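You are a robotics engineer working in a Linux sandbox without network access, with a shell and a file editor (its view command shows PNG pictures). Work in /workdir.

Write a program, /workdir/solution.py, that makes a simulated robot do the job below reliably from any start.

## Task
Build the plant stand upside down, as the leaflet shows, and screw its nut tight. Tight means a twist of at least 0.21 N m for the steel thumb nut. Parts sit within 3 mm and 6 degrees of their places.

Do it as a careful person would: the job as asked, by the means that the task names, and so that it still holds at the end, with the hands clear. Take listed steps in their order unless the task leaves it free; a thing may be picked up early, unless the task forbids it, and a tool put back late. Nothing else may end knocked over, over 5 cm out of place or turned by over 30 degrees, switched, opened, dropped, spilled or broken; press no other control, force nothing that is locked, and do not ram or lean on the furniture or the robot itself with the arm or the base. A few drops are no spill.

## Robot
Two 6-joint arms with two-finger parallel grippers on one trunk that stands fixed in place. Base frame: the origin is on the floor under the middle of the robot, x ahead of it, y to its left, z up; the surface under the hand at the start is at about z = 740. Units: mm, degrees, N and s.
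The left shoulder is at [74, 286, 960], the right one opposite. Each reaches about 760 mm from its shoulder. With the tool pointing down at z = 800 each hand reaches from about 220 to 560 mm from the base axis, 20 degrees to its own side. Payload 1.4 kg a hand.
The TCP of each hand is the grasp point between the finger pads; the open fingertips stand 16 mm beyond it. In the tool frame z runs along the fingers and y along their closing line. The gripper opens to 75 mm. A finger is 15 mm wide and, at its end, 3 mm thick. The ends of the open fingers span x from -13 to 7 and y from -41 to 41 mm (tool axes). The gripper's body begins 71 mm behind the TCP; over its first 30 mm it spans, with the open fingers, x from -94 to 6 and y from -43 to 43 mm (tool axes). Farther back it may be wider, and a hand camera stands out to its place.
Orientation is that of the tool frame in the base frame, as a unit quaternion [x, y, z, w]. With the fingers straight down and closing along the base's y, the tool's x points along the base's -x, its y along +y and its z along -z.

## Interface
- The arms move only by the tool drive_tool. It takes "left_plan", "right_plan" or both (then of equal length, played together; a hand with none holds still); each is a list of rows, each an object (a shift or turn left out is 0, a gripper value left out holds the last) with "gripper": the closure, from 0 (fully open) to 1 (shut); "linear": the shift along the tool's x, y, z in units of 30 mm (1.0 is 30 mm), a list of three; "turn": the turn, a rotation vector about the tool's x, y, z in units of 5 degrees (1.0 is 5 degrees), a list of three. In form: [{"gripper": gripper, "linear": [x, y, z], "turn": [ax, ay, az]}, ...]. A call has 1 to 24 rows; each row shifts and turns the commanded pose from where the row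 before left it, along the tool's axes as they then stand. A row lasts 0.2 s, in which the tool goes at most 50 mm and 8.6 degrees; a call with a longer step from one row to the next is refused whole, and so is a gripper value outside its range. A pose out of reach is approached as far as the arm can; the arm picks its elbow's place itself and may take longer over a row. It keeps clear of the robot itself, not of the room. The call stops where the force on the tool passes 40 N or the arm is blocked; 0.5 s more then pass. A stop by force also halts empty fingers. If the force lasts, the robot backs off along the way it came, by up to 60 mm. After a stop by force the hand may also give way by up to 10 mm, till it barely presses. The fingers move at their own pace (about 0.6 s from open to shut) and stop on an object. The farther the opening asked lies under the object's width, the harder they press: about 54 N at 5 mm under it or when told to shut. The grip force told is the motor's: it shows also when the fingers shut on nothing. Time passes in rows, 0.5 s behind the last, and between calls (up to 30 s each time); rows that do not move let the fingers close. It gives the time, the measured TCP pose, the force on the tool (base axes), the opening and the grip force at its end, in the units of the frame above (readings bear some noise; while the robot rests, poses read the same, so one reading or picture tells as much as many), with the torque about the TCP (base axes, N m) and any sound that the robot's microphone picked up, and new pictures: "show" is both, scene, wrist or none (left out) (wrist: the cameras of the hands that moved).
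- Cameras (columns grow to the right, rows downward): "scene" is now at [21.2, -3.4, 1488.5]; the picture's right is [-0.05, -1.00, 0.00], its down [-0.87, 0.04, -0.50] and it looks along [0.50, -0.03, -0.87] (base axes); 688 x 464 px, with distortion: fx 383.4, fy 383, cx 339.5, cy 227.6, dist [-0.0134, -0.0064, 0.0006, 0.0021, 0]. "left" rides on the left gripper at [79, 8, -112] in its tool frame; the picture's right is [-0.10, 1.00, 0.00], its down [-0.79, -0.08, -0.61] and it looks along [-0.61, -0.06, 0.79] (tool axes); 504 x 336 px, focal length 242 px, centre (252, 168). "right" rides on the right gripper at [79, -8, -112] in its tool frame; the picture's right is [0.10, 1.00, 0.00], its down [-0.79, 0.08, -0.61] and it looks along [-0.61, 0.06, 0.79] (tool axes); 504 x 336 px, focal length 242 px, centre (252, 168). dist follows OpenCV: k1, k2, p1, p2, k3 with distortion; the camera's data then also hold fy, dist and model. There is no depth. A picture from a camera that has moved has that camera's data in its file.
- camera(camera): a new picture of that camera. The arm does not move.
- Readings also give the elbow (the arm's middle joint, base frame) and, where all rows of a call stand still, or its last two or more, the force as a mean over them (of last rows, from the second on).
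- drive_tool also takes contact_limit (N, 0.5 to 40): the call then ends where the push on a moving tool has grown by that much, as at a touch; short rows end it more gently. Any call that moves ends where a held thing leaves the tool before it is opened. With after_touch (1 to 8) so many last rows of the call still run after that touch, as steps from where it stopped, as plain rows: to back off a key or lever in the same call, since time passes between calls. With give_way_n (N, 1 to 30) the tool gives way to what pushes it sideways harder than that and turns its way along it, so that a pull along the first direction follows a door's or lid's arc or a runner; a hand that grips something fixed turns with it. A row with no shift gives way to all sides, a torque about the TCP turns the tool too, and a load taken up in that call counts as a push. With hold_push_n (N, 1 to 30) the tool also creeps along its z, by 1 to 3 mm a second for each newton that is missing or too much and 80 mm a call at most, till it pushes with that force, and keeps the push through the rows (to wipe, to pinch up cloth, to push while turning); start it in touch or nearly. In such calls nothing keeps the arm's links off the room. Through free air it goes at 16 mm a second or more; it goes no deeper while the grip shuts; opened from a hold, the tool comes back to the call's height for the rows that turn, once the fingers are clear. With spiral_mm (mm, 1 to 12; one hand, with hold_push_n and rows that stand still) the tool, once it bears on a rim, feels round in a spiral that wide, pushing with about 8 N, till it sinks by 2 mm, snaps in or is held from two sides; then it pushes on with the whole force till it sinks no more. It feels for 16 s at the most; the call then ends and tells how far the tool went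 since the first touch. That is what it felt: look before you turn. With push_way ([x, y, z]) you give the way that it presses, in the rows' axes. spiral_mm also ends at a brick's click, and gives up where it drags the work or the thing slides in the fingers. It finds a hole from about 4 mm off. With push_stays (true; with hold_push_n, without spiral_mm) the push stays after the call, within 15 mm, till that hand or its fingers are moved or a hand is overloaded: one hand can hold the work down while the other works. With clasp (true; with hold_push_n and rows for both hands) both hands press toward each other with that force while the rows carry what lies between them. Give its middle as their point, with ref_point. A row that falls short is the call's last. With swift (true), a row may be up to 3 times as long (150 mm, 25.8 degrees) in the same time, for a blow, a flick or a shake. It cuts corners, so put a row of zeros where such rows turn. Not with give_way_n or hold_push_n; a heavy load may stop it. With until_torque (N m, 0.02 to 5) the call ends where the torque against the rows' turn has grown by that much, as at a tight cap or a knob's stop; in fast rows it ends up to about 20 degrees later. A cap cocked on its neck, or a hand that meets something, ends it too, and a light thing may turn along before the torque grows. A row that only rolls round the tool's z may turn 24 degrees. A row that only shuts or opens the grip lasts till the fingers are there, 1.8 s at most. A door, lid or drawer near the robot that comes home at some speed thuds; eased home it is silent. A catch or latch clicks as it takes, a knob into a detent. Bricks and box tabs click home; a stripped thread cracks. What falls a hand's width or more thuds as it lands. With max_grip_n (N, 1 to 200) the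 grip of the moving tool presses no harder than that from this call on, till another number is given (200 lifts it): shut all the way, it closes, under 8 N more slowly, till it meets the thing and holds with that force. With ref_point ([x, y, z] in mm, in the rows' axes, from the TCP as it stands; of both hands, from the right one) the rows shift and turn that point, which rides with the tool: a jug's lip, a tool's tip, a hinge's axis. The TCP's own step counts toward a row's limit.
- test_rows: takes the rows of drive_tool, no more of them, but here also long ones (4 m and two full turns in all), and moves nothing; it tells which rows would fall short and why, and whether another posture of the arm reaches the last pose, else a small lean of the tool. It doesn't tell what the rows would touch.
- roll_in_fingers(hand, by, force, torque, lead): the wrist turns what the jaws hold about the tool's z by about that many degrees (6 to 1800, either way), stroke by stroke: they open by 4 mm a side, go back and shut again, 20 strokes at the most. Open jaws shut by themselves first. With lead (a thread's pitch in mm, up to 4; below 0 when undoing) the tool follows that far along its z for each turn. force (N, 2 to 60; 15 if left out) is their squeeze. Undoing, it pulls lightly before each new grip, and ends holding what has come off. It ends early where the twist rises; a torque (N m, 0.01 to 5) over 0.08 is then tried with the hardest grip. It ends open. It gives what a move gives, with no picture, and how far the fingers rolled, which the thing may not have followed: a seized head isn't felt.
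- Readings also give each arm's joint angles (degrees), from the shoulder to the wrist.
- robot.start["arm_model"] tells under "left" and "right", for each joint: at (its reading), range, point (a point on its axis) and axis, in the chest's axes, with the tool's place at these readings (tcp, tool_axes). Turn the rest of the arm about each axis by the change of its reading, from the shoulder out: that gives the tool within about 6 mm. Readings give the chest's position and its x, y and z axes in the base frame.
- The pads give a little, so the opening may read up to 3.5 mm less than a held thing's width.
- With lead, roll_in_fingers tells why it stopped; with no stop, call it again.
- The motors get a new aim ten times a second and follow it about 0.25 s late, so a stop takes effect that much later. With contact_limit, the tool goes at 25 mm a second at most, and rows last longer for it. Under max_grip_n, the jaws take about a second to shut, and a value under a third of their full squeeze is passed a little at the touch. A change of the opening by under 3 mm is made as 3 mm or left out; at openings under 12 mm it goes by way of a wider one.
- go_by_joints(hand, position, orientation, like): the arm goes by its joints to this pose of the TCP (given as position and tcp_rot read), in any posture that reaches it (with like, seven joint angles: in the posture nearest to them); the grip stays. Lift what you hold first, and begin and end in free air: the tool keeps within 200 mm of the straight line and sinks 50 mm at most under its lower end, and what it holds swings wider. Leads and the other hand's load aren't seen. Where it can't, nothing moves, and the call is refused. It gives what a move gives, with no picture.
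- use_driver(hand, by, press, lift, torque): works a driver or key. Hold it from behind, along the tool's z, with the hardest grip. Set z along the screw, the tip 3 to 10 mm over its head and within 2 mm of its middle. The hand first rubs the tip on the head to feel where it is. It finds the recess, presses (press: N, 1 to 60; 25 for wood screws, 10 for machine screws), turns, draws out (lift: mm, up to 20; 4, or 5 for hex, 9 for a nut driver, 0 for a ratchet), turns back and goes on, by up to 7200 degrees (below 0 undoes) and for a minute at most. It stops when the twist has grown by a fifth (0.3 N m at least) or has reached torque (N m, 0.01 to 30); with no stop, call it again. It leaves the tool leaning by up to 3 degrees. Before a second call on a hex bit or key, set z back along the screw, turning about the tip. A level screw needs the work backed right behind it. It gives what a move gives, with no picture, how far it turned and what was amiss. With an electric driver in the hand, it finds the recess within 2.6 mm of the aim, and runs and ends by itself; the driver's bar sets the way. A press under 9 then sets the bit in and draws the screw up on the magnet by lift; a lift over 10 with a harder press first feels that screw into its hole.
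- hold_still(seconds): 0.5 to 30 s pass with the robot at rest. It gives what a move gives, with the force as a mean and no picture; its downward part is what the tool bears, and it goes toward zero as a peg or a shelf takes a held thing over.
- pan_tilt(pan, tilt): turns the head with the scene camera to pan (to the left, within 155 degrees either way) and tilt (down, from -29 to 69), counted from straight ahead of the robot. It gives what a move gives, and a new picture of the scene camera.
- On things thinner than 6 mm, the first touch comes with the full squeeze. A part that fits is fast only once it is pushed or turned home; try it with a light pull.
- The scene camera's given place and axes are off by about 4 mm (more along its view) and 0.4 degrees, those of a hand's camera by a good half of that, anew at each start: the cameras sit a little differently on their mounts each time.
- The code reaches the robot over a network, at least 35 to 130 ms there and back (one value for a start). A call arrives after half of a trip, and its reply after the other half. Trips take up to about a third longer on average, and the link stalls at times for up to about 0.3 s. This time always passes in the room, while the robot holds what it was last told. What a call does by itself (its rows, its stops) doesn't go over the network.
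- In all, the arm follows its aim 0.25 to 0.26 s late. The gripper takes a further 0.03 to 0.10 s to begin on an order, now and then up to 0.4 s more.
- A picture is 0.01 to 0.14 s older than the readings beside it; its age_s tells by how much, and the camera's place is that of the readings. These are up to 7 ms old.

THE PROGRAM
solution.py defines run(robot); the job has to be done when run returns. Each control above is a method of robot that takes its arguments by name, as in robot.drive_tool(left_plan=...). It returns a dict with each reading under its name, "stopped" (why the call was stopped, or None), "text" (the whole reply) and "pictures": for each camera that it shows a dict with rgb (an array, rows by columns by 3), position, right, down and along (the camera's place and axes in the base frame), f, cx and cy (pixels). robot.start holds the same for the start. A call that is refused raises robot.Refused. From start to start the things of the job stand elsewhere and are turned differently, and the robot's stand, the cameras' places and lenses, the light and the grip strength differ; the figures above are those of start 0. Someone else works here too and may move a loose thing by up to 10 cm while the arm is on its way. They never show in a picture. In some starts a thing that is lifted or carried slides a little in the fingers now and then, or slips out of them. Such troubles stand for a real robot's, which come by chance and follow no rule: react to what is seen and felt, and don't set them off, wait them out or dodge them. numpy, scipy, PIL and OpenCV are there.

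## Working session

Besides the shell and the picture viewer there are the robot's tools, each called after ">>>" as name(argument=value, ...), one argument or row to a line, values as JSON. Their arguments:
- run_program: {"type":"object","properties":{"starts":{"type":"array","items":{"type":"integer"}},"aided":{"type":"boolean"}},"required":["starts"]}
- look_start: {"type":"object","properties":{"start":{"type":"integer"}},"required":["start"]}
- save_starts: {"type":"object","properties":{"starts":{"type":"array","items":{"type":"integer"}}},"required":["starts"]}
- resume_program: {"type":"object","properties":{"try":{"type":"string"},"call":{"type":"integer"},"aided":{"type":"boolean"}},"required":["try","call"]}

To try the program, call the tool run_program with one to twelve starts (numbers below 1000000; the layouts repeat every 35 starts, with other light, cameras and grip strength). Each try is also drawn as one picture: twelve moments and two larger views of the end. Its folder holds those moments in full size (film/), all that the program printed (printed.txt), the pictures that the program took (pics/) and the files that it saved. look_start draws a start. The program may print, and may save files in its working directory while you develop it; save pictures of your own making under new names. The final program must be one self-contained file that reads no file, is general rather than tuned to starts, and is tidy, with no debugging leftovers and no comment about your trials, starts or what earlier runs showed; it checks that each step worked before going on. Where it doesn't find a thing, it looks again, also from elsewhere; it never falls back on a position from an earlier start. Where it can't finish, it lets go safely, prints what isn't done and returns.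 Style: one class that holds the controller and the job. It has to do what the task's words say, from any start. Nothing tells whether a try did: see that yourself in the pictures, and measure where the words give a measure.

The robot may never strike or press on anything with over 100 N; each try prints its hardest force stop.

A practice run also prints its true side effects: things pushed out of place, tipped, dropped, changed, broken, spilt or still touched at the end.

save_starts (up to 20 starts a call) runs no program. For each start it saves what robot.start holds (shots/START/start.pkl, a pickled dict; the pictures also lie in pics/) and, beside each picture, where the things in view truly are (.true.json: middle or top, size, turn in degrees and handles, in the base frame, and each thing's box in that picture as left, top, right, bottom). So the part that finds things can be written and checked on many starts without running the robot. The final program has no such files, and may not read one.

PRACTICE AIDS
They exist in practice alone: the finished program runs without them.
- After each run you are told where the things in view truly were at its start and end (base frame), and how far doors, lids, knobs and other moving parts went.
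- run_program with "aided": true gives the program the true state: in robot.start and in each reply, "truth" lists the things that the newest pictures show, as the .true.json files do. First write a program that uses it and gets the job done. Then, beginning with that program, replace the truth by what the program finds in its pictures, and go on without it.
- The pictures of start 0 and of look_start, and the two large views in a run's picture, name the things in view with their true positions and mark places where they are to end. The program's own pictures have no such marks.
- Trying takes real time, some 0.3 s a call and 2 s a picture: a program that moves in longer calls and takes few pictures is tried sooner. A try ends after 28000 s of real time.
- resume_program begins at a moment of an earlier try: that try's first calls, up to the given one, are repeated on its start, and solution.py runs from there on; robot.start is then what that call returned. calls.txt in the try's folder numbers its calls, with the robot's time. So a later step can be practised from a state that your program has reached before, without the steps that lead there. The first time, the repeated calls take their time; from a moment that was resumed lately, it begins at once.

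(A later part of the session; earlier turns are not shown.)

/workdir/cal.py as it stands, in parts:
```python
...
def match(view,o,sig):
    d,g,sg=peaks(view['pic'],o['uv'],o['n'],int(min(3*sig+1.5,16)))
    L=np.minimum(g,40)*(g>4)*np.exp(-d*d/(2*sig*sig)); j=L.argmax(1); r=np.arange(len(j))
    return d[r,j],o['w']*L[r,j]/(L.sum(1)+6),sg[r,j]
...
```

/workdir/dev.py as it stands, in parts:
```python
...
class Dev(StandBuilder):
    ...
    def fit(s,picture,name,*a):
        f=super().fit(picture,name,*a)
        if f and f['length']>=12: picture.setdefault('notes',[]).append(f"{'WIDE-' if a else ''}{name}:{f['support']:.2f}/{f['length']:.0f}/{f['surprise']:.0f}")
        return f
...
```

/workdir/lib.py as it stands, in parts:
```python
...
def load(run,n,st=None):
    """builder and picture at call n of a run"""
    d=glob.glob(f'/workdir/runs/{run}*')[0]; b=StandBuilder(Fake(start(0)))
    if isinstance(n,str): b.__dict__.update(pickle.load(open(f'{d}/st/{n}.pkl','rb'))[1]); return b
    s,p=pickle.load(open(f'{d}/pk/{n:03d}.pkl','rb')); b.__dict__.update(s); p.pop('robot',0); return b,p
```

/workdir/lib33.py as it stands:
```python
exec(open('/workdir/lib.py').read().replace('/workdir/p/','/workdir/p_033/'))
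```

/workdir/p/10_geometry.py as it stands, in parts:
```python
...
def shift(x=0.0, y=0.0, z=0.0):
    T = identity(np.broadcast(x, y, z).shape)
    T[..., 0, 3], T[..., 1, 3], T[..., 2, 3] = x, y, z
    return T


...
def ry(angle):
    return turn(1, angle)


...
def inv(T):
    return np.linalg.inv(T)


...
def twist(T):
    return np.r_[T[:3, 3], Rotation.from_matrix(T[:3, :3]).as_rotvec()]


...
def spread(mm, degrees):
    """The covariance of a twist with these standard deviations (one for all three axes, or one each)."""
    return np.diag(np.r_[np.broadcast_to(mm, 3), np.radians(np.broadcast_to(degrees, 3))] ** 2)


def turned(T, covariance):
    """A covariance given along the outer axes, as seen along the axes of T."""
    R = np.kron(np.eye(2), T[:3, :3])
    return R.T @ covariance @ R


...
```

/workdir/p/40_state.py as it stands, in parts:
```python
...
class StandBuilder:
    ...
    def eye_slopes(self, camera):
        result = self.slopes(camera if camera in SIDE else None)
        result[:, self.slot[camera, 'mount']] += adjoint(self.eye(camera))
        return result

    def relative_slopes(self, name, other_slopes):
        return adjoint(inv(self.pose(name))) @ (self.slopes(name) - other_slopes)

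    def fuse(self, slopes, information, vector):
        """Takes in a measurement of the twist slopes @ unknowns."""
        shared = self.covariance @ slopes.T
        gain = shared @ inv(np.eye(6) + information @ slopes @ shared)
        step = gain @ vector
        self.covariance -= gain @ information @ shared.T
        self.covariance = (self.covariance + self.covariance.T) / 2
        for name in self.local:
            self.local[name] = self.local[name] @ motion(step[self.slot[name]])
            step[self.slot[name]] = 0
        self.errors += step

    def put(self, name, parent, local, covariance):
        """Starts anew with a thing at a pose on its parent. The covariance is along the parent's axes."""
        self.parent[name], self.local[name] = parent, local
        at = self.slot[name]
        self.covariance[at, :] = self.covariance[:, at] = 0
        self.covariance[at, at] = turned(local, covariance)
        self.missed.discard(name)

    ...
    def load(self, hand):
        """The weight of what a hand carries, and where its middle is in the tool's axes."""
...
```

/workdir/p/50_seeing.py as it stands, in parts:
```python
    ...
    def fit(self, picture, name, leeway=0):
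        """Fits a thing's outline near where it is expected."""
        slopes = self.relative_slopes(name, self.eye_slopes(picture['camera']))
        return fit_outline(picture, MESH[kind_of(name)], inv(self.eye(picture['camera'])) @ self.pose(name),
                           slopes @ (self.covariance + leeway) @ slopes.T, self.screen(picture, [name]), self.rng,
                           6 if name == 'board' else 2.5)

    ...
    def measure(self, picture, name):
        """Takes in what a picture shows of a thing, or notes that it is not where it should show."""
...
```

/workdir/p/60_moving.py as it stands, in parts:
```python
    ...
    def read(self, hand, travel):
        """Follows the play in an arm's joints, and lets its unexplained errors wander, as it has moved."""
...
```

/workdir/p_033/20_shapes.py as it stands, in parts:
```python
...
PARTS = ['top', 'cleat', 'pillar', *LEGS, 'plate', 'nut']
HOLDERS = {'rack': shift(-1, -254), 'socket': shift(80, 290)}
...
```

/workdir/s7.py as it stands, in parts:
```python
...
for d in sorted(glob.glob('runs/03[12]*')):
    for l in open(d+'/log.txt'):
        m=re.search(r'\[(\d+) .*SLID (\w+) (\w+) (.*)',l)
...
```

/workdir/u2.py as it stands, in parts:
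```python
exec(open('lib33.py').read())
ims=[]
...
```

View /workdir/v/m.png

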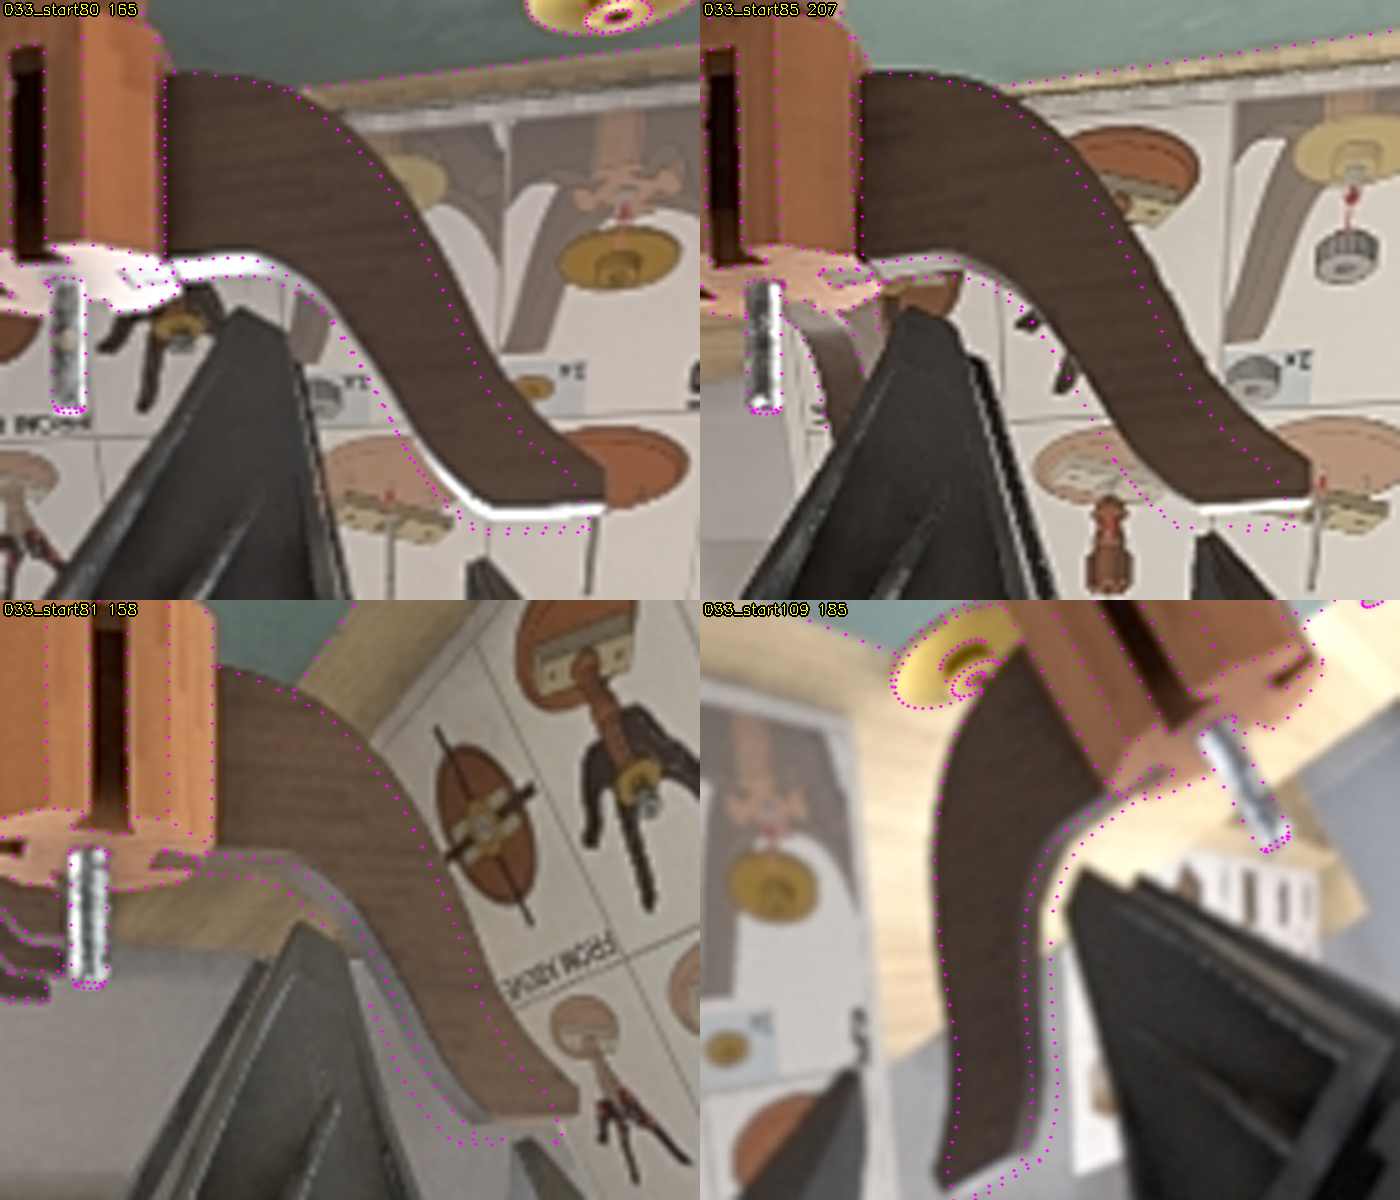

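```bash
cd /workdir; export OMP_NUM_THREADS=1 OPENBLAS_NUM_THREADS=1
cat > u3.py <<'E'
exec(open('lib33.py').read())
import re
def tw(T): return twist(T)*[1,1,1,57.3,57.3,57.3]
out=[]
for d in sorted(glob.glob('runs/033_*')):
    run=d[5:]
    L=open(d+'/log.txt').read().split('\n')
    for l in L:
        m=re.match(r'\[(\d+) .* (leg\d) seated at',l)
        if not m: continue
        n=int(m[1]); name=m[2]
        try: b,p=load(run,n-1); _,p2=load(run,n); 
        except Exception: continue
        if name not in b.unsettled: continue
        seat=b.unsettled[name]; h=(inv(seat)@b.local[name])[2,3]
        b.put(name,'pillar',seat@shift(z=h)@ry(2),turned(inv(seat),spread((0.4,0.4,2),(0.8,1.3,1.5))))
        res=[]
        for pic in(p,p2):
            if pic is p2:
                s=pickle.load(open(f'{d}/pk/{n:03d}.pkl','rb'))[0]; b.joints=s['joints']; b.reply=s['reply']
            for o in ['board',*HOLDERS,*PARTS]:
                if o==name: break
                if o in b.local: b.measure(pic,o)
            f=b.fit(pic,name)
            if f: 
                res.append(f"{f['support']:.2f}/{f['length']:.0f}/{f['surprise']:.0f}")
                b.fuse(b.relative_slopes(name, b.eye_slopes(pic['camera'])), f['information'], f['vector'])
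        t=tw(inv(seat)@b.local[name]); out.append(t)
        print(run,n,name,f'{h:.1f}',*res,t)
out=np.array(out); print(np.median(out,0),out.std(0))
E
python u3.py; sed -n 175,203p p/20_shapes.py; grep -n -A6 "^def turned\|^def spread" p/10_geometry.py
```

```text
033_start101 182 leg1 0.0 0.87/113/1 0.69/149/13 [-0.89  0.32 -0.12  0.79  2.5   1.13]
033_start101 214 leg2 0.0 0.83/154/2 0.83/74/3 [-0.32 -0.44 -0.93  0.3   2.11  0.44]
033_start101 276 leg3 0.0 0.88/131/2 0.75/114/21 [-0.56  0.26 -0.72 -0.14  2.   -0.36]
033_start101 345 leg4 0.0 0.85/165/3 0.76/122/25 [-0.52  0.32 -0.36  0.13  2.    0.29]
033_start109 185 leg1 0.0 0.89/142/1 0.82/122/6 [-0.66  0.29 -0.57 -0.08  2.31 -0.53]
033_start109 251 leg2 0.0 0.87/103/1 0.72/141/10 [-0.84 -0.03 -0.45  0.2   2.46  0.57]
033_start109 349 leg3 0.0 0.81/169/1 0.86/21/1 [-0.51 -0.13 -1.35  0.02  1.75  0.24]
033_start75 238 leg2 0.0 0.88/112/1 0.86/85/1 [-0.24 -0.15 -0.51  0.57  2.27  0.9 ]
033_start75 307 leg3 0.0 0.83/167/6 0.73/115/6 [-0.18  0.74 -0.01  0.36  2.28 -0.17]
033_start75 374 leg4 0.0 0.85/171/1 0.79/110/10 [-0.37 -0.12 -0.52 -0.36  1.9   0.03]
033_start79 246 leg1 0.0 0.86/154/0 0.72/142/7 [-0.6   0.03 -0.36  0.12  2.24  0.36]
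033_start79 370 leg3 0.3 0.82/160/3 0.72/112/17 [-0.43 -0.22 -0.64  0.31  2.19  0.81]
033_start79 433 leg4 0.0 0.90/110/1 0.83/119/6 [-0.22 -0.14 -0.13 -0.06  2.    0.14]
033_start80 165 leg1 0.0 0.81/105/4 0.81/144/10 [-1.03  0.37 -0.14  0.91  2.39  0.91]
033_start80 224 leg2 0.0 0.85/99/2 0.71/72/4 [-0.6  -0.06 -1.25 -0.37  2.16 -0.42]
033_start80 290 leg3 0.0 0.71/134/0 0.57/67/3 [-0.07  0.04 -0.78 -0.33  2.25 -0.64]
033_start80 346 leg4 0.0 0.71/162/1 0.76/70/3 [-0.45  0.08 -1.05 -0.06  1.56 -0.21]
033_start81 158 leg1 0.0 0.87/116/2 0.71/121/3 [-0.34 -0.4  -0.92  0.43  2.29  0.97]
033_start81 220 leg2 0.0 0.89/118/1 0.77/112/6 [-0.43 -0.4  -0.33 -0.47  2.16 -0.35]
033_start81 277 leg3 0.0 0.81/190/1 0.65/70/2 [-0.7  -0.26 -1.    0.02  1.79  0.19]
033_start81 342 leg4 0.0 0.74/129/1 0.56/69/2 [-0.46  0.09 -1.06  0.11  1.34  0.31]
033_start82 209 leg1 0.0 0.84/150/1 0.76/139/4 [-0.78  0.06 -0.24 -0.42  2.4  -0.52]
033_start82 241 leg2 0.0 0.90/109/1 0.87/77/1 [-0.15 -0.13 -0.82  0.6   2.03  0.6 ]
033_start82 331 leg3 0.0 0.87/170/10 0.74/111/15 [-0.84  0.98 -0.16  0.84  2.34 -0.02]
033_start82 409 leg4 0.0 0.81/184/4 0.80/131/38 [-0.49 -0.38 -0.15  0.8   1.93  1.23]
033_start83 161 leg1 0.0 0.90/108/3 0.82/146/10 [-0.72  0.5  -0.28  0.38  2.22  0.27]
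033_start83 205 leg2 0.0 0.88/116/0 0.78/77/2 [-0.24 -0.   -0.49  0.2   2.46  0.24]
033_start83 264 leg3 0.0 0.92/174/1 0.82/117/5 [-0.31  0.   -0.85  0.19  2.07  0.02]
033_start83 327 leg4 0.0 0.91/117/1 0.83/117/3 [-0.26 -0.06 -0.95 -0.11  1.78 -0.2 ]
033_start84 179 leg1 0.0 0.86/113/1 0.71/152/10 [-0.82 -0.01 -0.61  0.16  2.33  0.38]
033_start84 215 leg2 0.0 0.80/182/1 0.85/118/4 [-0.54  0.3  -0.02  0.38  2.69  0.48]
033_start84 256 leg3 0.0 0.72/123/2 0.85/121/14 [-1.32 -0.25 -0.45 -0.14  2.33 -0.45]
033_start84 311 leg4 0.0 0.78/118/1 0.77/122/1 [-0.28  0.06 -0.91  0.28  1.49  0.22]
033_start85 144 leg1 0.0 0.92/101/0 0.81/151/7 [-0.77 -0.06 -0.65 -0.38  2.26 -0.52]
033_start85 207 leg2 0.0 0.89/154/7 0.80/149/5 [-0.7   0.91  0.03  0.46  2.4  -0.34]
033_start85 311 leg3 0.0 0.79/144/1 0.88/13/0 [-0.2   0.16 -0.7   0.19  2.37  0.06]
033_start85 362 leg4 0.0 0.78/129/1 0.81/20/0 [-0.25  0.06 -0.9   0.2   2.15 -0.02]
033_start92 252 leg1 0.0 0.88/100/1 0.83/123/4 [-0.57  0.11 -0.35  0.84  2.06  1.58]
033_start92 372 leg3 0.0 0.82/172/2 0.80/114/5 [-0.45 -0.43 -0.85  0.36  2.13  0.53]
033_start92 447 leg4 0.0 0.83/164/1 0.70/157/10 [-0.78 -0.14 -0.12 -0.08  2.34 -0.17]
[-0.5   0.   -0.55  0.19  2.2   0.21] [0.27 0.33 0.36 0.37 0.28 0.53]
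}
SOLIDS = {
    'top': [post(86.7, 0, 16), post(3.8, 16, ROD_TIP), post(3.8, 16, 29, 48), post(3.8, 16, 29, -48)],
    'cleat': [block(-65, 65, -22, 22, 0, 18)],
    'pillar': [block(-12, 12, -12, 12, 0, 16), post(19.9, 16, 24), post(14.5, 24, 45), post(18, 45, 81),
               block(-24, 24, -24, 24, 81, 127, 20)],
    'leg': leg_solids(),
    'plate': [post(30, 0, 2.9), post(10.45, 2.9, 12)],
    'nut': [post(9.1, 0, 4.4), post(14.8, 4.4, 17.1)],
    'board': [block(-160, 160, -400, 400, -BOARD_THICKNESS, 0)],
    'rack': [block(-43, 43, -117, 117, 0, 3.7), block(-39, -14.8, -114, 114, 0, 32),
             block(18.9, 27.5, -114, 114, 0, 21.4)],
    'socket': [block(-45, 45, -45, 45, 0, 4), block(-30, 30, -30, 30, 0, 22)],
}
SKIN = {kind: skin(mesh, 8) for kind, mesh in MESH.items()}
WEIGHT = {'top': 2.8, 'cleat': 0.6, 'pillar': 0.8, 'leg': 0.3, 'plate': 0.9, 'nut': 0.85}
LEGS = ['leg1', 'leg2', 'leg3', 'leg4']
PARTS = ['top', 'cleat', 'pillar', *LEGS, 'plate', 'nut']
HOLDERS = {'rack': shift(-1, -254), 'socket': shift(80, 290)}
IN_RACK = {leg: shift(-14.3, 84 - 56 * i, 9.5) @ ry(0.7) for i, leg in enumerate(LEGS)}
TABLE = block(-900, 900, -1200, 1200, -100, -BOARD_THICKNESS)
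BACKDROP = [block(0, 600, y0, y1, 0, 290, pose=shift(x, 0, -BOARD_THICKNESS) @ ry(12))
            for x, y0, y1 in ((192, -900, 240), (300, 240, 450), (215, 450, 1200))]


def kind_of(name):
    return name.rstrip('1234')


83:def spread(mm, degrees):
84-    """The covariance of a twist with these standard deviations (one for all three axes, or one each)."""
85-    return np.diag(np.r_[np.broadcast_to(mm, 3), np.radians(np.broadcast_to(degrees, 3))] ** 2)
86-
87-
88:def turned(T, covariance):
89-    """A covariance given along the outer axes, as seen along the axes of T."""
90-    R = np.kron(np.eye(2), T[:3, :3])
91-    return R.T @ covariance @ R
92-
93-
94-def heading(T):
```

```bash
cd /workdir; export OMP_NUM_THREADS=1 OPENBLAS_NUM_THREADS=1
cat p/37_grasps.py; cat p/35_colour.py; sed -n 1,67p p/25_hand.py | grep -n -i -A6 "TRUNK"
```

```text
# ---------------------------------------------------------------- grasps and seats

def pinch(x, lowest, bearing, lean):
    """Tool poses on a part: the pads' ends are centred over x, the lowest corner of a fingertip is at a height,
    and the fingers lean toward a bearing, with the camera behind them."""
    angle = np.radians(lean)
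    drop = 6 * np.cos(angle) + np.maximum(7 * np.sin(angle), -9 * np.sin(angle))
    return shift(x, 0, lowest + drop) @ rz(bearing) @ ry(-lean) @ DOWN @ shift(z=-10)


def grasps_of(kind):
    """The ways to hold a kind of part: tool poses in its frame, the widths held, and what each way costs."""
    around = np.arange(0, 360, 15)
    if kind == 'top':
        lowest, bearing, lean = grid([150, 159], around, np.arange(0, 51, 10))
        return pinch(0, lowest, bearing, lean), np.full(len(lean), 7.6), lean / 60 + (lowest - 150) / 6
    if kind == 'cleat':
        x, bearing, lean = grid(np.arange(-54, 55, 6), [0, 180], np.arange(-30, 46, 5))
        return pinch(x, 3, bearing, lean), np.full(len(x), 44), np.abs(x) / 25 + np.abs(lean) / 60
    if kind == 'pillar':
        by_head = grid([101], np.arange(0, 360, 45), np.r_[-110:-59:10, 0:111:5])
        by_shaft = grid([63, 19], np.arange(0, 360, 45), np.r_[-130:-49:10, 50:131:10])
        z, bearing, lean = np.c_[by_head, by_shaft]
        return (shift(z=z) @ rz(bearing) @ ry(-lean) @ DOWN @ shift(3, 0, -4),
                np.where(z < 80, 39, np.where(bearing % 90, 51, 48)), np.abs(np.abs(lean) - 35) / 50 + (101 - z) / 25)
    if kind == 'leg':
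        x, depth, lean = grid([19, 23, 27, 32, 37], [38, 33, 28, 23], [10, 14, 18, 22, 26, 30])
        by_faces = pinch(x, np.interp(x, *np.transpose(LEG_UPPER)) - depth, 0, lean)
        costs = (38 - depth) / 25 + ramp(x, 28, 48) + np.abs(lean - 18) / 20
        side, bearing, lean = grid([90, -90], [0, 180], np.arange(-30, 61, 10))
        by_edges = shift(15, 0, 21.3) @ ry(-7) @ rx(side) @ pinch(0, -4.5, bearing, lean)
        return (np.r_[by_faces, by_edges], np.r_[np.full(len(x), 14), np.full(len(side), 36.5)],
                np.r_[costs, 4 + np.abs(lean) / 60])
    if kind == 'plate':
        bearing, lean = grid(around, np.arange(0, 46, 5))
        return pinch(0, 4, bearing, lean), np.full(len(lean), 20.9), lean / 25
    lowest, bearing, lean = grid([3.5, 6.5, 9.5], around, np.arange(0, 46, 5))
    return pinch(0, lowest, bearing, lean), np.full(len(lean), 29.6), lean / 30 + (lowest - 3.5) / 4


GRASPS = {kind: grasps_of(kind) for kind in RESTS}
ROUND = ('top', 'plate', 'nut')

# Where each part belongs: on which part, in which poses, and how far above these it first meets the stand.
SEATS = {
    'cleat': ('top', shift(z=15.8) @ rz(np.array([0, 180])), ROD_TIP - 15.8),
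    'pillar': ('top', shift(z=17.9) @ rz(np.arange(0, 360, 90)), ROD_TIP - 17.9),
    'leg': ('pillar', rz(np.arange(0, 360, 90)) @ shift(25.0, 0, 87.2), 39.8),
    'plate': ('top', shift(z=144.9) @ rz(np.arange(0, 360, 15)), ROD_TIP - 144.9),
    'nut': ('top', shift(z=164.4) @ rz(np.arange(0, 360, 15)), ROD_TIP - 164.4),
}
NUT_HOME = shift(z=156.9)  # The nut's seat is where its thread begins; from there it is screwed down to here.
TWIST = 0.34  # N m: what the nut is tightened to, with room for the reading's error


def backed_off(tools, mm):
    """Tool poses drawn back from a grasp, half along the fingers and half upward."""
    return shift(*np.moveaxis(mm * unit(UP - tools[..., :3, 2]), -1, 0)) @ tools


def way_down(target):
    """The one way, from above, to where a part is set down."""
    return (shift(z=np.array([40, 0])) @ target)[None]


def opening_for(kind, width):
    return min(width + (20 if kind == 'leg' else 26), FULL_OPENING)


GATES = {kind: 13.2 if kind == 'cleat' else depth for kind, (_, _, depth) in SEATS.items()}
WATCHED = {'cleat': [(48, 0, 18), (-48, 0, 18), (0, 0, 18)], 'pillar': [(0, 0, 0), (0, 0, 25), (0, 0, -10)],
           'leg': [(-6, 0, 0), (-6, 0, 30), (-24, 0, 0), (30, 0, 15)], 'plate': [(0, 0, 0), (0, 0, -20)],
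           'nut': [(0, 0, 0), (0, 0, -10)]}
LET_GO_BY = {'cleat': 6, 'pillar': 6, 'leg': 24, 'plate': 6, 'nut': 0}  # how far over its seat, if it has to be
EASY = {'cleat': 3.0, 'pillar': 1.3, 'leg': 1.5, 'plate': 1.6, 'nut': 1.2}


def level(T):
    return shift(T[0, 3], T[1, 3]) @ rz(heading(T))


# ---------------------------------------------------------------- colours and resting poses

def colour_features(rgb):
    """Red over green, blue over green and brightness, as logarithms."""
    red, green, blue = np.moveaxis(np.log(np.float32(rgb) + 8), -1, 0)
    return np.stack([red - green, blue - green, green], -1)


def ramp(value, zero, one):
    return np.clip((value - zero) / (one - zero), 0, 1)


def sample(image, pixels):
    return image[np.round(pixels[..., 1]).astype(int), np.round(pixels[..., 0]).astype(int)]


def tint_map(kind, picture, board_colour, pixels_per_mm):
    """How well each pixel's colour, taken relative to the board's, suits a kind of part: 0 to 1."""
    features = colour_features(cv2.GaussianBlur(picture['rgb'], (0, 0), 0.6))
    red, blue, light = np.moveaxis(features - board_colour, -1, 0)
    if kind in ('top', 'pillar'):
        return ramp(red - 0.12 * np.clip(-light, -0.5, 0), 0.33, 0.45) * ramp(light, -1.5, -0.9) * ramp(blue, -0.7, -0.5)
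    if kind == 'leg':
        return ramp(red, 0.15, 0.27) * ramp(light, -0.2, -0.6)
    window = 2 * int(pixels_per_mm * {'cleat': 80, 'plate': 70, 'nut': 36}[kind]) + 1
    ground = colour_features(cv2.medianBlur(picture['rgb'], min(window, 151)))
    odd = ramp(np.linalg.norm((features - ground) * [1, 1, 0.22], axis=-1), 0.05, 0.13) * ramp(red, 0.03, 0.09)
    if kind == 'cleat':
        return odd * ramp(red, 0.42, 0.32) * ramp(light, -0.1, 0.3) * ramp(blue, -0.45, -0.3)
    if kind == 'plate':
        return odd * np.maximum(ramp(blue + 0.8 * red, 0.05, -0.1), 0.75 * ramp(light, 0.3, 0.55))
    return odd * ramp(red, 0.34, 0.26) * ramp(blue, -0.22, -0.12)


def cover(picture, solids):
    """A mask of the pixels that solids, given in the camera's axes, cover."""
    image = np.zeros(picture['rgb'].shape[:2], np.uint8)
    for solid in solids:
        points = corners(solid).reshape(-1, 3)
        points = points[points[:, 2] > 15]
        if len(points) > 2:
            hull = cv2.convexHull(np.int32(np.clip(project(picture, points), -3000, 3000) * 16))
            cv2.fillConvexPoly(image, hull, 1, shift=4)
    return image


def overlap(mask, tint, free, reach):
    """Slides a silhouette by up to reach pixels to where it holds the most tint and has the least around it."""
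    u, v, width, height = cv2.boundingRect(mask)
    if min(width, height) < 3:
        return 0, np.zeros(2)
    band = max(min(width, height) // 7, 2)
    inside = np.float32(np.pad(mask[v:v + height, u:u + width], band))
    around = cv2.dilate(inside, np.ones((2 * band + 1, 2 * band + 1))) - inside
    tint, free = (np.float32(np.pad(image, band + reach)[v:v + height + 2 * (band + reach),
                                                         u:u + width + 2 * (band + reach)]) for image in (tint, free))

    def mean(template):
        shown = cv2.matchTemplate(free, template, cv2.TM_CCORR)
        return cv2.matchTemplate(tint, template, cv2.TM_CCORR) / np.maximum(shown, 0.6 * template.sum())

    score = mean(inside) - mean(around)
    row, column = np.unravel_index(score.argmax(), score.shape)
    return score[row, column], np.array([column, row]) - reach


def padded(picture, border):
    """A picture with a black border."""
    return {**picture, 'rgb': np.pad(picture['rgb'], ((border, border), (border, border), (0, 0))),
            'cx': picture['cx'] + border, 'cy': picture['cy'] + border}


def halved(picture):
    """A picture at half its size."""
    small = {key: picture[key] / 2 for key in ('f', 'fy', 'cx', 'cy') if key in picture}
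    return {**small, 'rgb': cv2.resize(picture['rgb'], None, fx=0.5, fy=0.5, interpolation=cv2.INTER_AREA)}


# How each part can rest: its pose on a flat surface, and the turn after which its silhouette repeats.
RESTS = {
    'top': [(np.eye(4), 0)],
    'cleat': [(np.eye(4), 180), (shift(0, 9, 22) @ rx(90), 180)],
    'pillar': [(np.eye(4), 0), (shift(-70, 0, 18.6) @ ry(86.3), 360), (shift(z=127) @ rx(180), 0)],
    'leg': [(shift(-35, 45, 7) @ rx(90), 360), (shift(-35, -45, 7) @ rx(-90), 360)],
    'plate': [(np.eye(4), 0), (shift(z=12) @ rx(180), 0)],
    'nut': [(np.eye(4), 0), (shift(-8.5, 0, 14.85) @ ry(90), 180)],
}
# The turn about its own axis after which a part with a round silhouette looks the same again.
SPIN = {'top': 180, 'pillar': 90}
MIDDLE = {kind: points.mean(0) for kind, points in SKIN.items()}


def supported(kind, local, eye):
    """The ways a part seen from eye at this pose on the board's plane may lie: on the board, beside it or across
    its edge. Each comes with the spread of its height and tilt."""
    middle = apply(local, MIDDLE[kind])
    axis = np.argmax(np.abs(middle[:2]) - [160, 400])
    outward = np.eye(3)[axis] * np.sign(middle[axis])
    edge, lower = outward * (160, 400)[axis], shift(z=-BOARD_THICKNESS)
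    points = apply(local, SKIN[kind])
    foot = (points[points[:, 2] < BOARD_THICKNESS] - edge) @ outward
    lean = np.arcsin(BOARD_THICKNESS / max(foot.max(), 18))
    tipped = shift(*edge) @ motion(np.r_[0, 0, 0, np.cross(UP, outward) * lean]) @ shift(*-edge)
    ways = []
    for change in (np.eye(4), lower, tipped):
        now = apply(change, middle)
        sight = eye + (middle - eye) * (now[2] - eye[2]) / (middle[2] - eye[2])
        beyond, moved = (sight - edge) @ outward, foot + (sight - middle) @ outward
        if change is lower:
            possible = moved.min() > -7
        elif change is tipped:
            possible = beyond > -7 and moved.min() < 4
        else:
            possible = beyond < 7
        if possible:
            ways.append((shift(*(sight - now)) @ change @ local, change is tipped))
    unsure = len(ways) > 1 or tilt(local) > 20
    return [(pose, 5 if unsure or leans else 0.3, np.degrees(lean) / 3 if leans else 3 if unsure else 0.25)
            for pose, leans in ways]


16:TRUNK = [block(-200, 150, -426, 426, 700, 856), post(32, 856, 1500, -59)]
17-HAND_BALLS = np.array([(x, y * side, z, radius) for side in (1, -1) for x, y, z, radius in
18-                       ((-5, 33, -5, 27), (-9, 45, -57, 31), (-72, 45, -63, 32), (83, 5, -125, 26))]
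19-                      + [(-44, 0, -131, 40), (-53, 0, -186, 40)])
20-
21-
22-def finger_mesh(opening, side, sections):
--
61:    fixed = distance(balls.reshape(-1, 3), TRUNK + [post(41, -110, 20, pose=shoulder(hand))], 90).reshape(balls.shape[:2])
62-    on_arm = apply(inv(frames[1]) @ frames[6], HAND_BALLS[:, :3])
63-    upper_arm = np.linalg.norm(on_arm - np.clip(on_arm[..., 2:], 0, 264) * UP, axis=2) - 38
64-    wrist_out = ((frames[4] - frames[0])[:, :3, 3] * frames[0][:, :3, 0]).sum(1)
65-    return np.minimum((np.minimum(fixed, upper_arm) - HAND_BALLS[:, 3]).min(1), wrist_out - 50)
66-
67-
```

```bash
cd /workdir; cat p/60_moving.py; cat p/85_nut.py
```

```text
    # ------------------------------------------------------------ moving

    def lead(self, hand, q, way, push=0.0):
        """The degrees by which an arm's aims must lead its joints: for their friction, the load and a downward push."""
        weight, middle = self.load(hand)
        point = self.local[self.held(hand)][:3, 3] if self.held(hand) else np.zeros(3)
        return (self.trim[hand] + way * (JOINT_DRAG + JOINT_PLAY) + bend(hand, q, middle, weight * UP)
                + bend(hand, q, point, -push * UP))

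    def drive(self, hand, path, free=True, push=0.0, **limits):
        """Leads an arm through joint readings, a row each, pushing down by so many N. False if it did not get there.

        In free air, what the arm falls short by is added to later aims.
        """
        aim, before, way, steps = self.aim[hand], self.wanted[hand], self.way[hand], []
        for q, force in zip(path, np.broadcast_to(push, len(path))):
            way = np.clip(way + (q - before) / 0.15, -1, 1)
            led = np.clip(q + self.lead(hand, q, way, force), JOINT_RANGE[0] + 0.3, JOINT_RANGE[1] - 0.3)
            steps += [(part, q, way) for part in between(aim, links(hand, led)[6], 48, 8.4)]
            aim, before = steps[-1][0], q
        if not all(self.send(hand, steps[first:first + 24], **limits) for first in range(0, len(steps), 24)):
            return False
        if free:
            short = self.wanted[hand] + self.way[hand] * JOINT_PLAY - self.joints[hand]
            self.trim[hand] = np.clip(self.trim[hand] + 0.35 * short, -1.5, 1.5)
        return True

    def rows(self, hand, aims):
        """The plan that takes a hand's commanded pose through these poses."""
        steps = [twist(inv(a) @ b) for a, b in zip([self.aim[hand], *aims], aims)]
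        return {hand + '_plan': [{'linear': list(step[:3] / 30), 'turn': list(np.degrees(step[3:]) / 5),
                                  'gripper': self.closure[hand]} for step in steps]}

    def rows_in_reach(self, hand, aims):
        """Through how many of these poses the robot would let an arm go."""
        fault = re.search(r'fall short: row (\d+)', self.robot.test_rows(**self.rows(hand, aims))['text'])
        return int(fault[1]) - 1 if fault else len(aims)

    def send(self, hand, steps, **limits):
        """Runs steps (aim, wanted joints, their way) as far as they are in reach. False if that is not all the way."""
        aims, wanted, ways = zip(*steps)
        count = self.rows_in_reach(hand, aims) if self.crowded(hand, np.array(wanted)) else len(aims)
        if not count:
            return False
        self.reply = self.robot.drive_tool(**self.rows(hand, aims[:count]), **limits)
        travel = np.abs(np.diff([self.wanted[hand], *wanted[:count]], axis=0)).sum(0)
        self.aim[hand], self.wanted[hand], self.way[hand] = steps[count - 1]
        self.read(hand, travel)
        if self.reply['stopped']:
            self.aim[hand], self.wanted[hand] = tool_reading(self.reply, hand), self.joints[hand]
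        elif 'out of reach' in self.reply['text']:
            self.wanted[hand] = self.joints[hand]
            self.aim[hand] = links(hand, self.joints[hand] + self.lead(hand, self.joints[hand], 0))[6]
        else:
            return count == len(aims)
        return False

    def crowded(self, hand, q):
        """Whether the robot might stop an arm on its way through these joint readings, short of itself."""
        points = np.r_[HAND_BALLS[:, :3], BODY_SKIN[hand][::8]]
        return self.clearance(hand, q, points, self.arm_room(OTHER[hand])).min() < 38

    def read(self, hand, travel):
        """Follows the play in an arm's joints, and lets its unexplained errors wander, as it has moved."""
        q = joints_for(hand, tool_reading(self.reply, hand))
        moved = q - self.joints[hand]
        self.slack[hand] = np.where(travel > 1.5, self.way[hand], np.clip(self.slack[hand] + moved / 0.13, -1, 1))
        self.joints[hand] = q
        for what, degrees in FADING.items():
            keep, at = np.exp(-(1.6 + np.linalg.norm(travel)) / degrees), self.slot[hand, what]
            self.errors[at] *= keep
            self.covariance[at, :] *= keep
            self.covariance[:, at] *= keep
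            self.covariance[at, at] += (1 - keep ** 2) * ARM_ERRORS[what]

    def goal(self, hand):
        """Where the tool was last meant to be."""
        q = self.wanted[hand]
        return self.base(hand) @ links(hand, q + self.joint_error(hand, q))[6]

    def follow(self, hand, poses, **limits):
        return self.drive(hand, self.joints_to(hand, np.asarray(poses)), **limits)

    def line(self, hand, T, mm=12, degrees=4, **limits):
        """Moves the tool straight to a pose, by at most so much a row."""
        return self.follow(hand, between(self.goal(hand), T, mm, degrees), **limits)

    def settle(self, hand, T, tolerance, point=(0, 0, 0), tries=4):
        """Nudges the tool till a point that rides with it is within a tolerance of where it is at T."""
        for _ in range(tries):
            miss = apply(T, point) - apply(self.pose(hand), point)
            if np.linalg.norm(miss * [1, 1, 0.6]) < tolerance and angle_of(inv(T) @ self.pose(hand)) < 0.8:
                return True
            if not self.line(hand, T):
                break
        return False

    def grip(self, hand, opening, **limits):
        """Opens or shuts the fingers where the hand is. Gives the opening that they reach."""
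        self.closure[hand] = float(np.clip(1 - opening / FULL_OPENING, 0, 1))
        self.send(hand, [(self.aim[hand], self.wanted[hand], self.way[hand])] * 3, **limits)
        return self.opening(hand)

    # ------------------------------------------------------------ keeping clear

    def obstacles(self, hand, leave_out=(), other_arm=True):
        things = [name for name in self.local if name not in [*leave_out, *self.riders(hand)]]
        solids = self.solids(things) + moved_solids(self.pose('board'), [TABLE, *BACKDROP]) + TRUNK
        other = OTHER[hand]
        if other_arm:
            solids += self.arm_room(other)
        return solids

    def arm_room(self, hand, tools=()):
        """The room that an arm takes up where it stands, and at tool poses that it is going to."""
        solids = self.arm_solids(hand) + moved_solids(self.pose(hand), finger_solids(self.opening(hand)))
        for T in tools:
            solids += self.arm_solids(hand, self.joints_to(hand, T)) + moved_solids(T, finger_solids(self.opening(hand)))
        return [(pose, half + 24, rounding + 24) for pose, half, rounding in solids]

    def make_room(self, hand, tools):
        """Parks the other hand if it is near tool poses that this one is going to."""
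        points = np.r_[hand_skin(hand, FULL_OPENING), self.carried(hand)]
        if self.clearance(hand, self.joints_to(hand, np.array(tools)), points, self.arm_room(OTHER[hand])).min() < 14:
            self.park(OTHER[hand])

    def carried(self, carrier):
        """Points all over a thing, or over what a hand holds, and over all that rides on it, in its axes."""
        points = [apply(inv(self.pose(carrier)) @ self.pose(name), SKIN[kind_of(name)])
                  for name in self.riders(carrier) if name not in SIDE]
        return np.concatenate(points + [np.zeros((0, 3))])

    def clearance(self, hand, q, points, solids):
        """For each row of joint readings: how far the arm, and points that ride with its tool, are from solids."""
        frames = self.base(hand) @ np.array(links(hand, q + self.joint_error(hand, q)))
        result = distance(apply(frames[6], points).reshape(-1, 3), solids, 40).reshape(len(q), len(points)).min(1)
        result = np.minimum(result, body_room(hand, q) - 3)
        balls = np.concatenate([apply(frames[link], centres) for link, _, centres in ARM_BALLS], 1)
        radii = np.concatenate([[radius] * len(centres) for _, radius, centres in ARM_BALLS])
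        return np.minimum(result, (distance(balls.reshape(-1, 3), solids, 90).reshape(balls.shape[:2]) - radii).min(1))

    def doubt(self, hand):
        """How unsure the tool's place over the board is, in mm."""
        slopes = self.relative_slopes(hand, self.slopes('board'))[:3]
        return np.sqrt(np.trace(slopes @ self.covariance @ slopes.T))

    def route(self, hand, goal, count, margin):
        """Joint readings from here to a goal, between which the arm and its load keep clear. None if none.

        The way leads over poses above its ends and so many random ones.
        """
        start, solids = self.wanted[hand], self.obstacles(hand)
        points = np.r_[hand_skin(hand, self.opening(hand)), self.carried(hand),
                       self.carried(hand)[::2] - 10 * self.pose(hand)[2, :3]]
        ends = np.array([start, goal])
        tools = self.base(hand) @ links(hand, ends + self.joint_error(hand, ends))[6]
        margin, at_ends = min(margin + 1.5 * self.doubt(hand), 38), self.clearance(hand, ends, points, solids)
        lifted = np.array([shift(z=up) @ T @ shift(z=-back) for T in tools
                           for up, back in ((50, 0), (110, 0), (190, 0), (30, 50), (90, 70), (170, 90))])
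        share, width = self.rng.uniform(size=(count, 1)), self.rng.uniform(0.4, 1.6, (count, 1))
        scattered = start + (goal - start) * share + width * self.rng.normal([0, -18, 5, 0, 0, 0], [14, 14, 20, 22, 14, 14], (count, 6))
        stops = np.r_[self.joints_to(hand, lifted), scattered]
        stops = stops[joint_room(stops) > 3]
        nodes = np.r_[ends, stops[self.clearance(hand, stops, points, solids) > margin]]
        length = np.linalg.norm((nodes[:, None] - nodes) * [8, 8, 6, 4, 3, 2], axis=2)

        def open_between(a, b):
            q = np.linspace(nodes[a], nodes[b], int(length[a, b] / 14) + 3)
            marks = apply(links(hand, q)[6], [(0, 0, 0), (80, 0, -110)])[:, None]
            away = np.linalg.norm(marks - apply(links(hand, ends)[6], [(0, 0, 0), (80, 0, -110)]), axis=3).max(2)
            needed = np.minimum(margin, (at_ends - 1.5 + 0.12 * away).min(1))
            return all((self.clearance(hand, q[part], points, solids) > needed[part]).all()
                       for part in (slice(2, None, 4), slice(None)))

        queue, before = [(0, 0, 0, 0)], {}
        for _ in range(6 * count):
            if not queue or 1 in before:
                break
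            _, cost, node, origin = heapq.heappop(queue)
            if node not in before and (node == 0 or open_between(origin, node)):
                before[node] = origin
                for other in set(range(len(nodes))) - set(before):
                    so_far = cost + length[node, other] + 40
                    heapq.heappush(queue, (so_far + 1.5 * length[other, 1], so_far, other, node))
        if 1 not in before:
            return None
        chain = [1]
        while chain[-1]:
            chain.append(before[chain[-1]])
        return nodes[chain[::-1]]

    def travel(self, hand, T):
        """Takes the tool to a pose through free air. False if there is no way or the arm was stopped."""
        for count, margin in ((60, 12), (200, 7)):
            route = self.route(hand, self.joints_to(hand, T), count, margin)
            if route is not None:
                break
        else:
            return False
        path = []
        for a, b in zip(route, route[1:]):
            tools = links(hand, np.linspace(a, b, 21))[6]
            steps = inv(tools[:-1]) @ tools[1:]
            rows = 20 * max(np.linalg.norm(steps[:, :3, 3], axis=1).max() / (34 if self.held(hand) else 44),
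                            angle_of(steps).max() / 7.8)
            speed = np.r_[0.4, np.ones(max(int(np.ceil(rows - 0.95)), 0)), 0.4, 0.15]
            path += list(a + (b - a) * (np.cumsum(speed) / speed.sum())[:, None])
        return self.drive(hand, path)

    def reach(self, hand, T):
        """Travels to a pose, if need be after parking the other hand."""
        return self.travel(hand, T) or (self.holding(hand) is not False and self.park(OTHER[hand]) and self.travel(hand, T))

    def park(self, hand):
        """Takes a hand up and aside, out of the scene camera's view of the board."""
        middle = self.pose('board')[:3, 3]
        bearing = np.clip(np.degrees(np.arctan2(middle[1], middle[0])), -50, 50) / 2 + 47 * SIDE[hand]
        T = shoulder(hand) @ rz(bearing) @ shift(270, 0, 50) @ DOWN
        return np.linalg.norm((self.pose(hand) - T)[:3, 3]) < 40 or self.travel(hand, T)

    def go_and_see(self, hand, targets, ranges, heights, cost, keep_off=()):
        """Takes a hand's camera to where it has a free view of points. False if it finds no such place."""
        for _ in range(4):
            T = self.viewpoint(hand, targets, ranges, heights, cost, keep_off)
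            if T is None or self.travel(hand, T):
                return T is not None
            self.failed[hand].append(T)
        return False

    def viewpoint(self, hand, targets, ranges, heights, cost, keep_off):
        """The best tool pose for a view of points, at given ranges and heights in degrees. None if there is none."""
        middle = targets.mean(0)
        bearing, height, reach, roll = grid(np.arange(0, 360, 15), heights, ranges, np.arange(-150, 151, 30))
        sights = shift(*middle) @ rz(bearing) @ ry(90 + height) @ shift(z=-reach)
        tools = sights @ rz(90 + roll) @ rx(-19) @ inv(MOUNT[hand])
        q = self.joints_to(hand, tools)
        costs = np.abs(q - self.wanted[hand]) @ [1, 1, 0.7, 0.5, 0.5, 0.4] / 100 + (reach - min(ranges)) / 60
        costs += ramp(joint_room(q), 18, 5) + cost(sights[:, :3, 2]) + np.abs(roll) / 300 + self.mistrust(hand, tools, 4)
        order = np.argsort(costs)
        order = order[joint_room(q[order]) > 5][:900]
        solids, points = self.obstacles(hand) + list(keep_off), hand_skin(hand, self.opening(hand))
        screen = np.concatenate([apply(self.pose(name), MESH[kind_of(name)]['faces']) for name in self.local]
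                                + [faces_of(TRUNK[:1] + self.arm_solids(OTHER[hand])),
                                   apply(self.pose(OTHER[hand]),
                                         fingers_mesh(self.opening(OTHER[hand]), FINGER_BULK)['faces'])])
        best = (np.inf, None)
        for first in range(0, len(order), 30):
            some = order[first:first + 30]
            if costs[some[0]] > best[0]:
                break
            for i in some[self.clearance(hand, q[some], points, solids) > min(18 + 1.5 * self.doubt(hand), 39)]:
                view = inv(tools[i] @ MOUNT[hand])
                faces = apply(view, screen)
                covered = hidden(apply(view, targets), faces[faces[..., 2].min(1) > 5], 30).mean()
                best = min(best, (costs[i] + 4 * covered, tools[i]), key=lambda item: item[0])
        return best[1]


    # ------------------------------------------------------------ screwing

    def on_nut(self, bearings, lean):
        """Tool poses that hold the nut anywhere on its way down the thread."""
        return shift(*(self.pose('top') @ NUT_HOME)[:3, 3]) @ pinch(0, 4, bearings, lean)

    def choose_stroke(self):
        """The hand, the clockwise bearings and the lean of the longest stroke that can turn the nut."""
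        best = (60, None)
        for hand in SIDE:
            x, y, _ = (self.pose('top') - shoulder(hand))[:3, 3]
            bearings = np.degrees(np.arctan2(y, x)) + np.arange(120, -121, -8)
            points = hand_skin(hand, 44)
            around = self.obstacles(hand, ['plate', 'nut'], False)
            for lean in (15, 20, 25, 30):
                q = self.joints_to(hand, self.on_nut(bearings, lean))
                good = (joint_room(q) > 9) & (q[:, 2] > 45) & (self.clearance(hand, q, points, around) > 8)
                run = max((np.array(run)[good[run]] for run in np.split(np.arange(len(q)), np.flatnonzero(~good))), key=len)
                spare = max(len(run) - 21, 0)
                run = run[spare // 2:][:21]
                if 8 * len(run) - 2 * (lean - 15) > best[0]:
                    best = (8 * len(run) - 2 * (lean - 15), (hand, bearings[run], lean))
        return best[1]

    def follow_stand(self, cameras):
        """Measures the stand and its nut anew, after the stand may have been turned along."""
        self.jolt()
        self.loosen('top', (1, 1, 0), (0, 0, 2))
        self.loosen('nut', (0.1, 0.1, 0.6), (0.2, 0.2, 0))
        for camera in cameras:
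            picture = self.snap(camera)
            if camera == cameras[0]:
                self.local['top'] = self.spun(picture, self.whole('top'), np.arange(-42, 9, 1.5), self.local['top'],
                                              self.screen(picture, self.riders('top')))
            self.take_in(picture)

    def stroke(self, hand, tools, idle):
        """Turns the gripped nut through tool poses. Gives the twist that it took at the end, in N m.

        While the nut runs freely, the readings of the twist are added to idle: they are the joints' friction.
        From just above its home, the hand presses the stand onto the board so that it does not turn along.
        """
        high = self.height('nut', NUT_HOME) > 1.3
        at, push, twists = 0, 1.5, [0.0] * 3
        while at < len(tools) - 1 and np.mean(twists[-3:]) < TWIST and twists[-1] < 1.5 * TWIST:
            if twists[-1] > 0.17 or not high:
                push = 8 + 0.5 * max(sum(twist > 0.2 for twist in twists) - 4, 0)
            count = 5 if push < 2 else 2 if twists[-1] < 0.17 else 1
            part = tools[at + 1:at + 1 + count]
            at += count
            if not self.follow(hand, np.r_[part, [part[-1]] * 2], free=False, push=push):
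                break
            reading = self.reply[hand + '_ft_torque'][2]
            twists.append(reading - np.median(idle))
            if push < 2:
                idle.append(reading)
        self.drive(hand, [self.wanted[hand]] * 2, free=False, push=np.array([push / 2, 0]) * (not self.reply['stopped']))
        self.say('stroke', np.round(twists[3:], 2).tolist(), 'push', push, 'idle', np.median(idle))
        return np.mean(sorted(twists)[-3:])

    def tighten(self):
        """Screws the nut down, stroke by stroke, till it takes the twist that it should."""
        plan = self.choose_stroke()
        if plan is None:
            raise RuntimeError('the nut is out of reach for turning')
        hand, bearings, lean = plan
        middle = len(bearings) // 2
        tools = self.on_nut(bearings, lean)
        needed = self.arm_room(hand, np.r_[tools[::4], tools[-1:], backed_off(tools[middle:middle + 1], 30)])
        self.make_room(hand, tools[::4])
        self.grip(hand, 48)
        if not self.reach(hand, backed_off(tools[middle], 25)):
            raise RuntimeError('the nut is out of reach for turning')
        self.grip(OTHER[hand], FULL_OPENING)
        watching = self.go_and_see(OTHER[hand], apply(self.pose('nut'), [(0, 0, 0), (0, 0, -7)]), [200, 240, 280, 330],
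                                   [5, 15, 25, 35], lambda sights: 3 * np.abs(sights[:, 2] + 0.2), needed)
        cameras = [hand, OTHER[hand]][:1 + watching]
        self.follow_stand(cameras)
        self.line(hand, self.on_nut(bearings[middle], lean), mm=6)
        idle, reached = [0.1], 0.0
        for _ in range(45):
            tools = self.on_nut(bearings, lean)
            self.follow(hand, tools[np.argmin(angle_of(inv(tools) @ self.goal(hand)))::-1])
            self.follow_stand(cameras)
            tools = self.on_nut(bearings, lean)
            self.settle(hand, tools[0], 1.2)
            if abs(self.grip(hand, 0) - 28.6) < 2:
                reached = self.stroke(hand, tools, idle)
            self.drive(hand, [self.joints[hand]], free=False)
            self.grip(hand, 44)
            self.say('nut at', self.offset('nut', NUT_HOME), 'top', self.pose('top')[:3, 3], heading(self.pose('top')))
            tight = reached >= TWIST and self.height('nut', NUT_HOME) < 3
            if tight:
                break
        self.line(hand, backed_off(self.goal(hand), 20), mm=6)
        if not tight:
            raise RuntimeError('the nut does not come tight')
        print(f'The stand is built, and its nut took a twist of {reached:.2f} N m.')
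```

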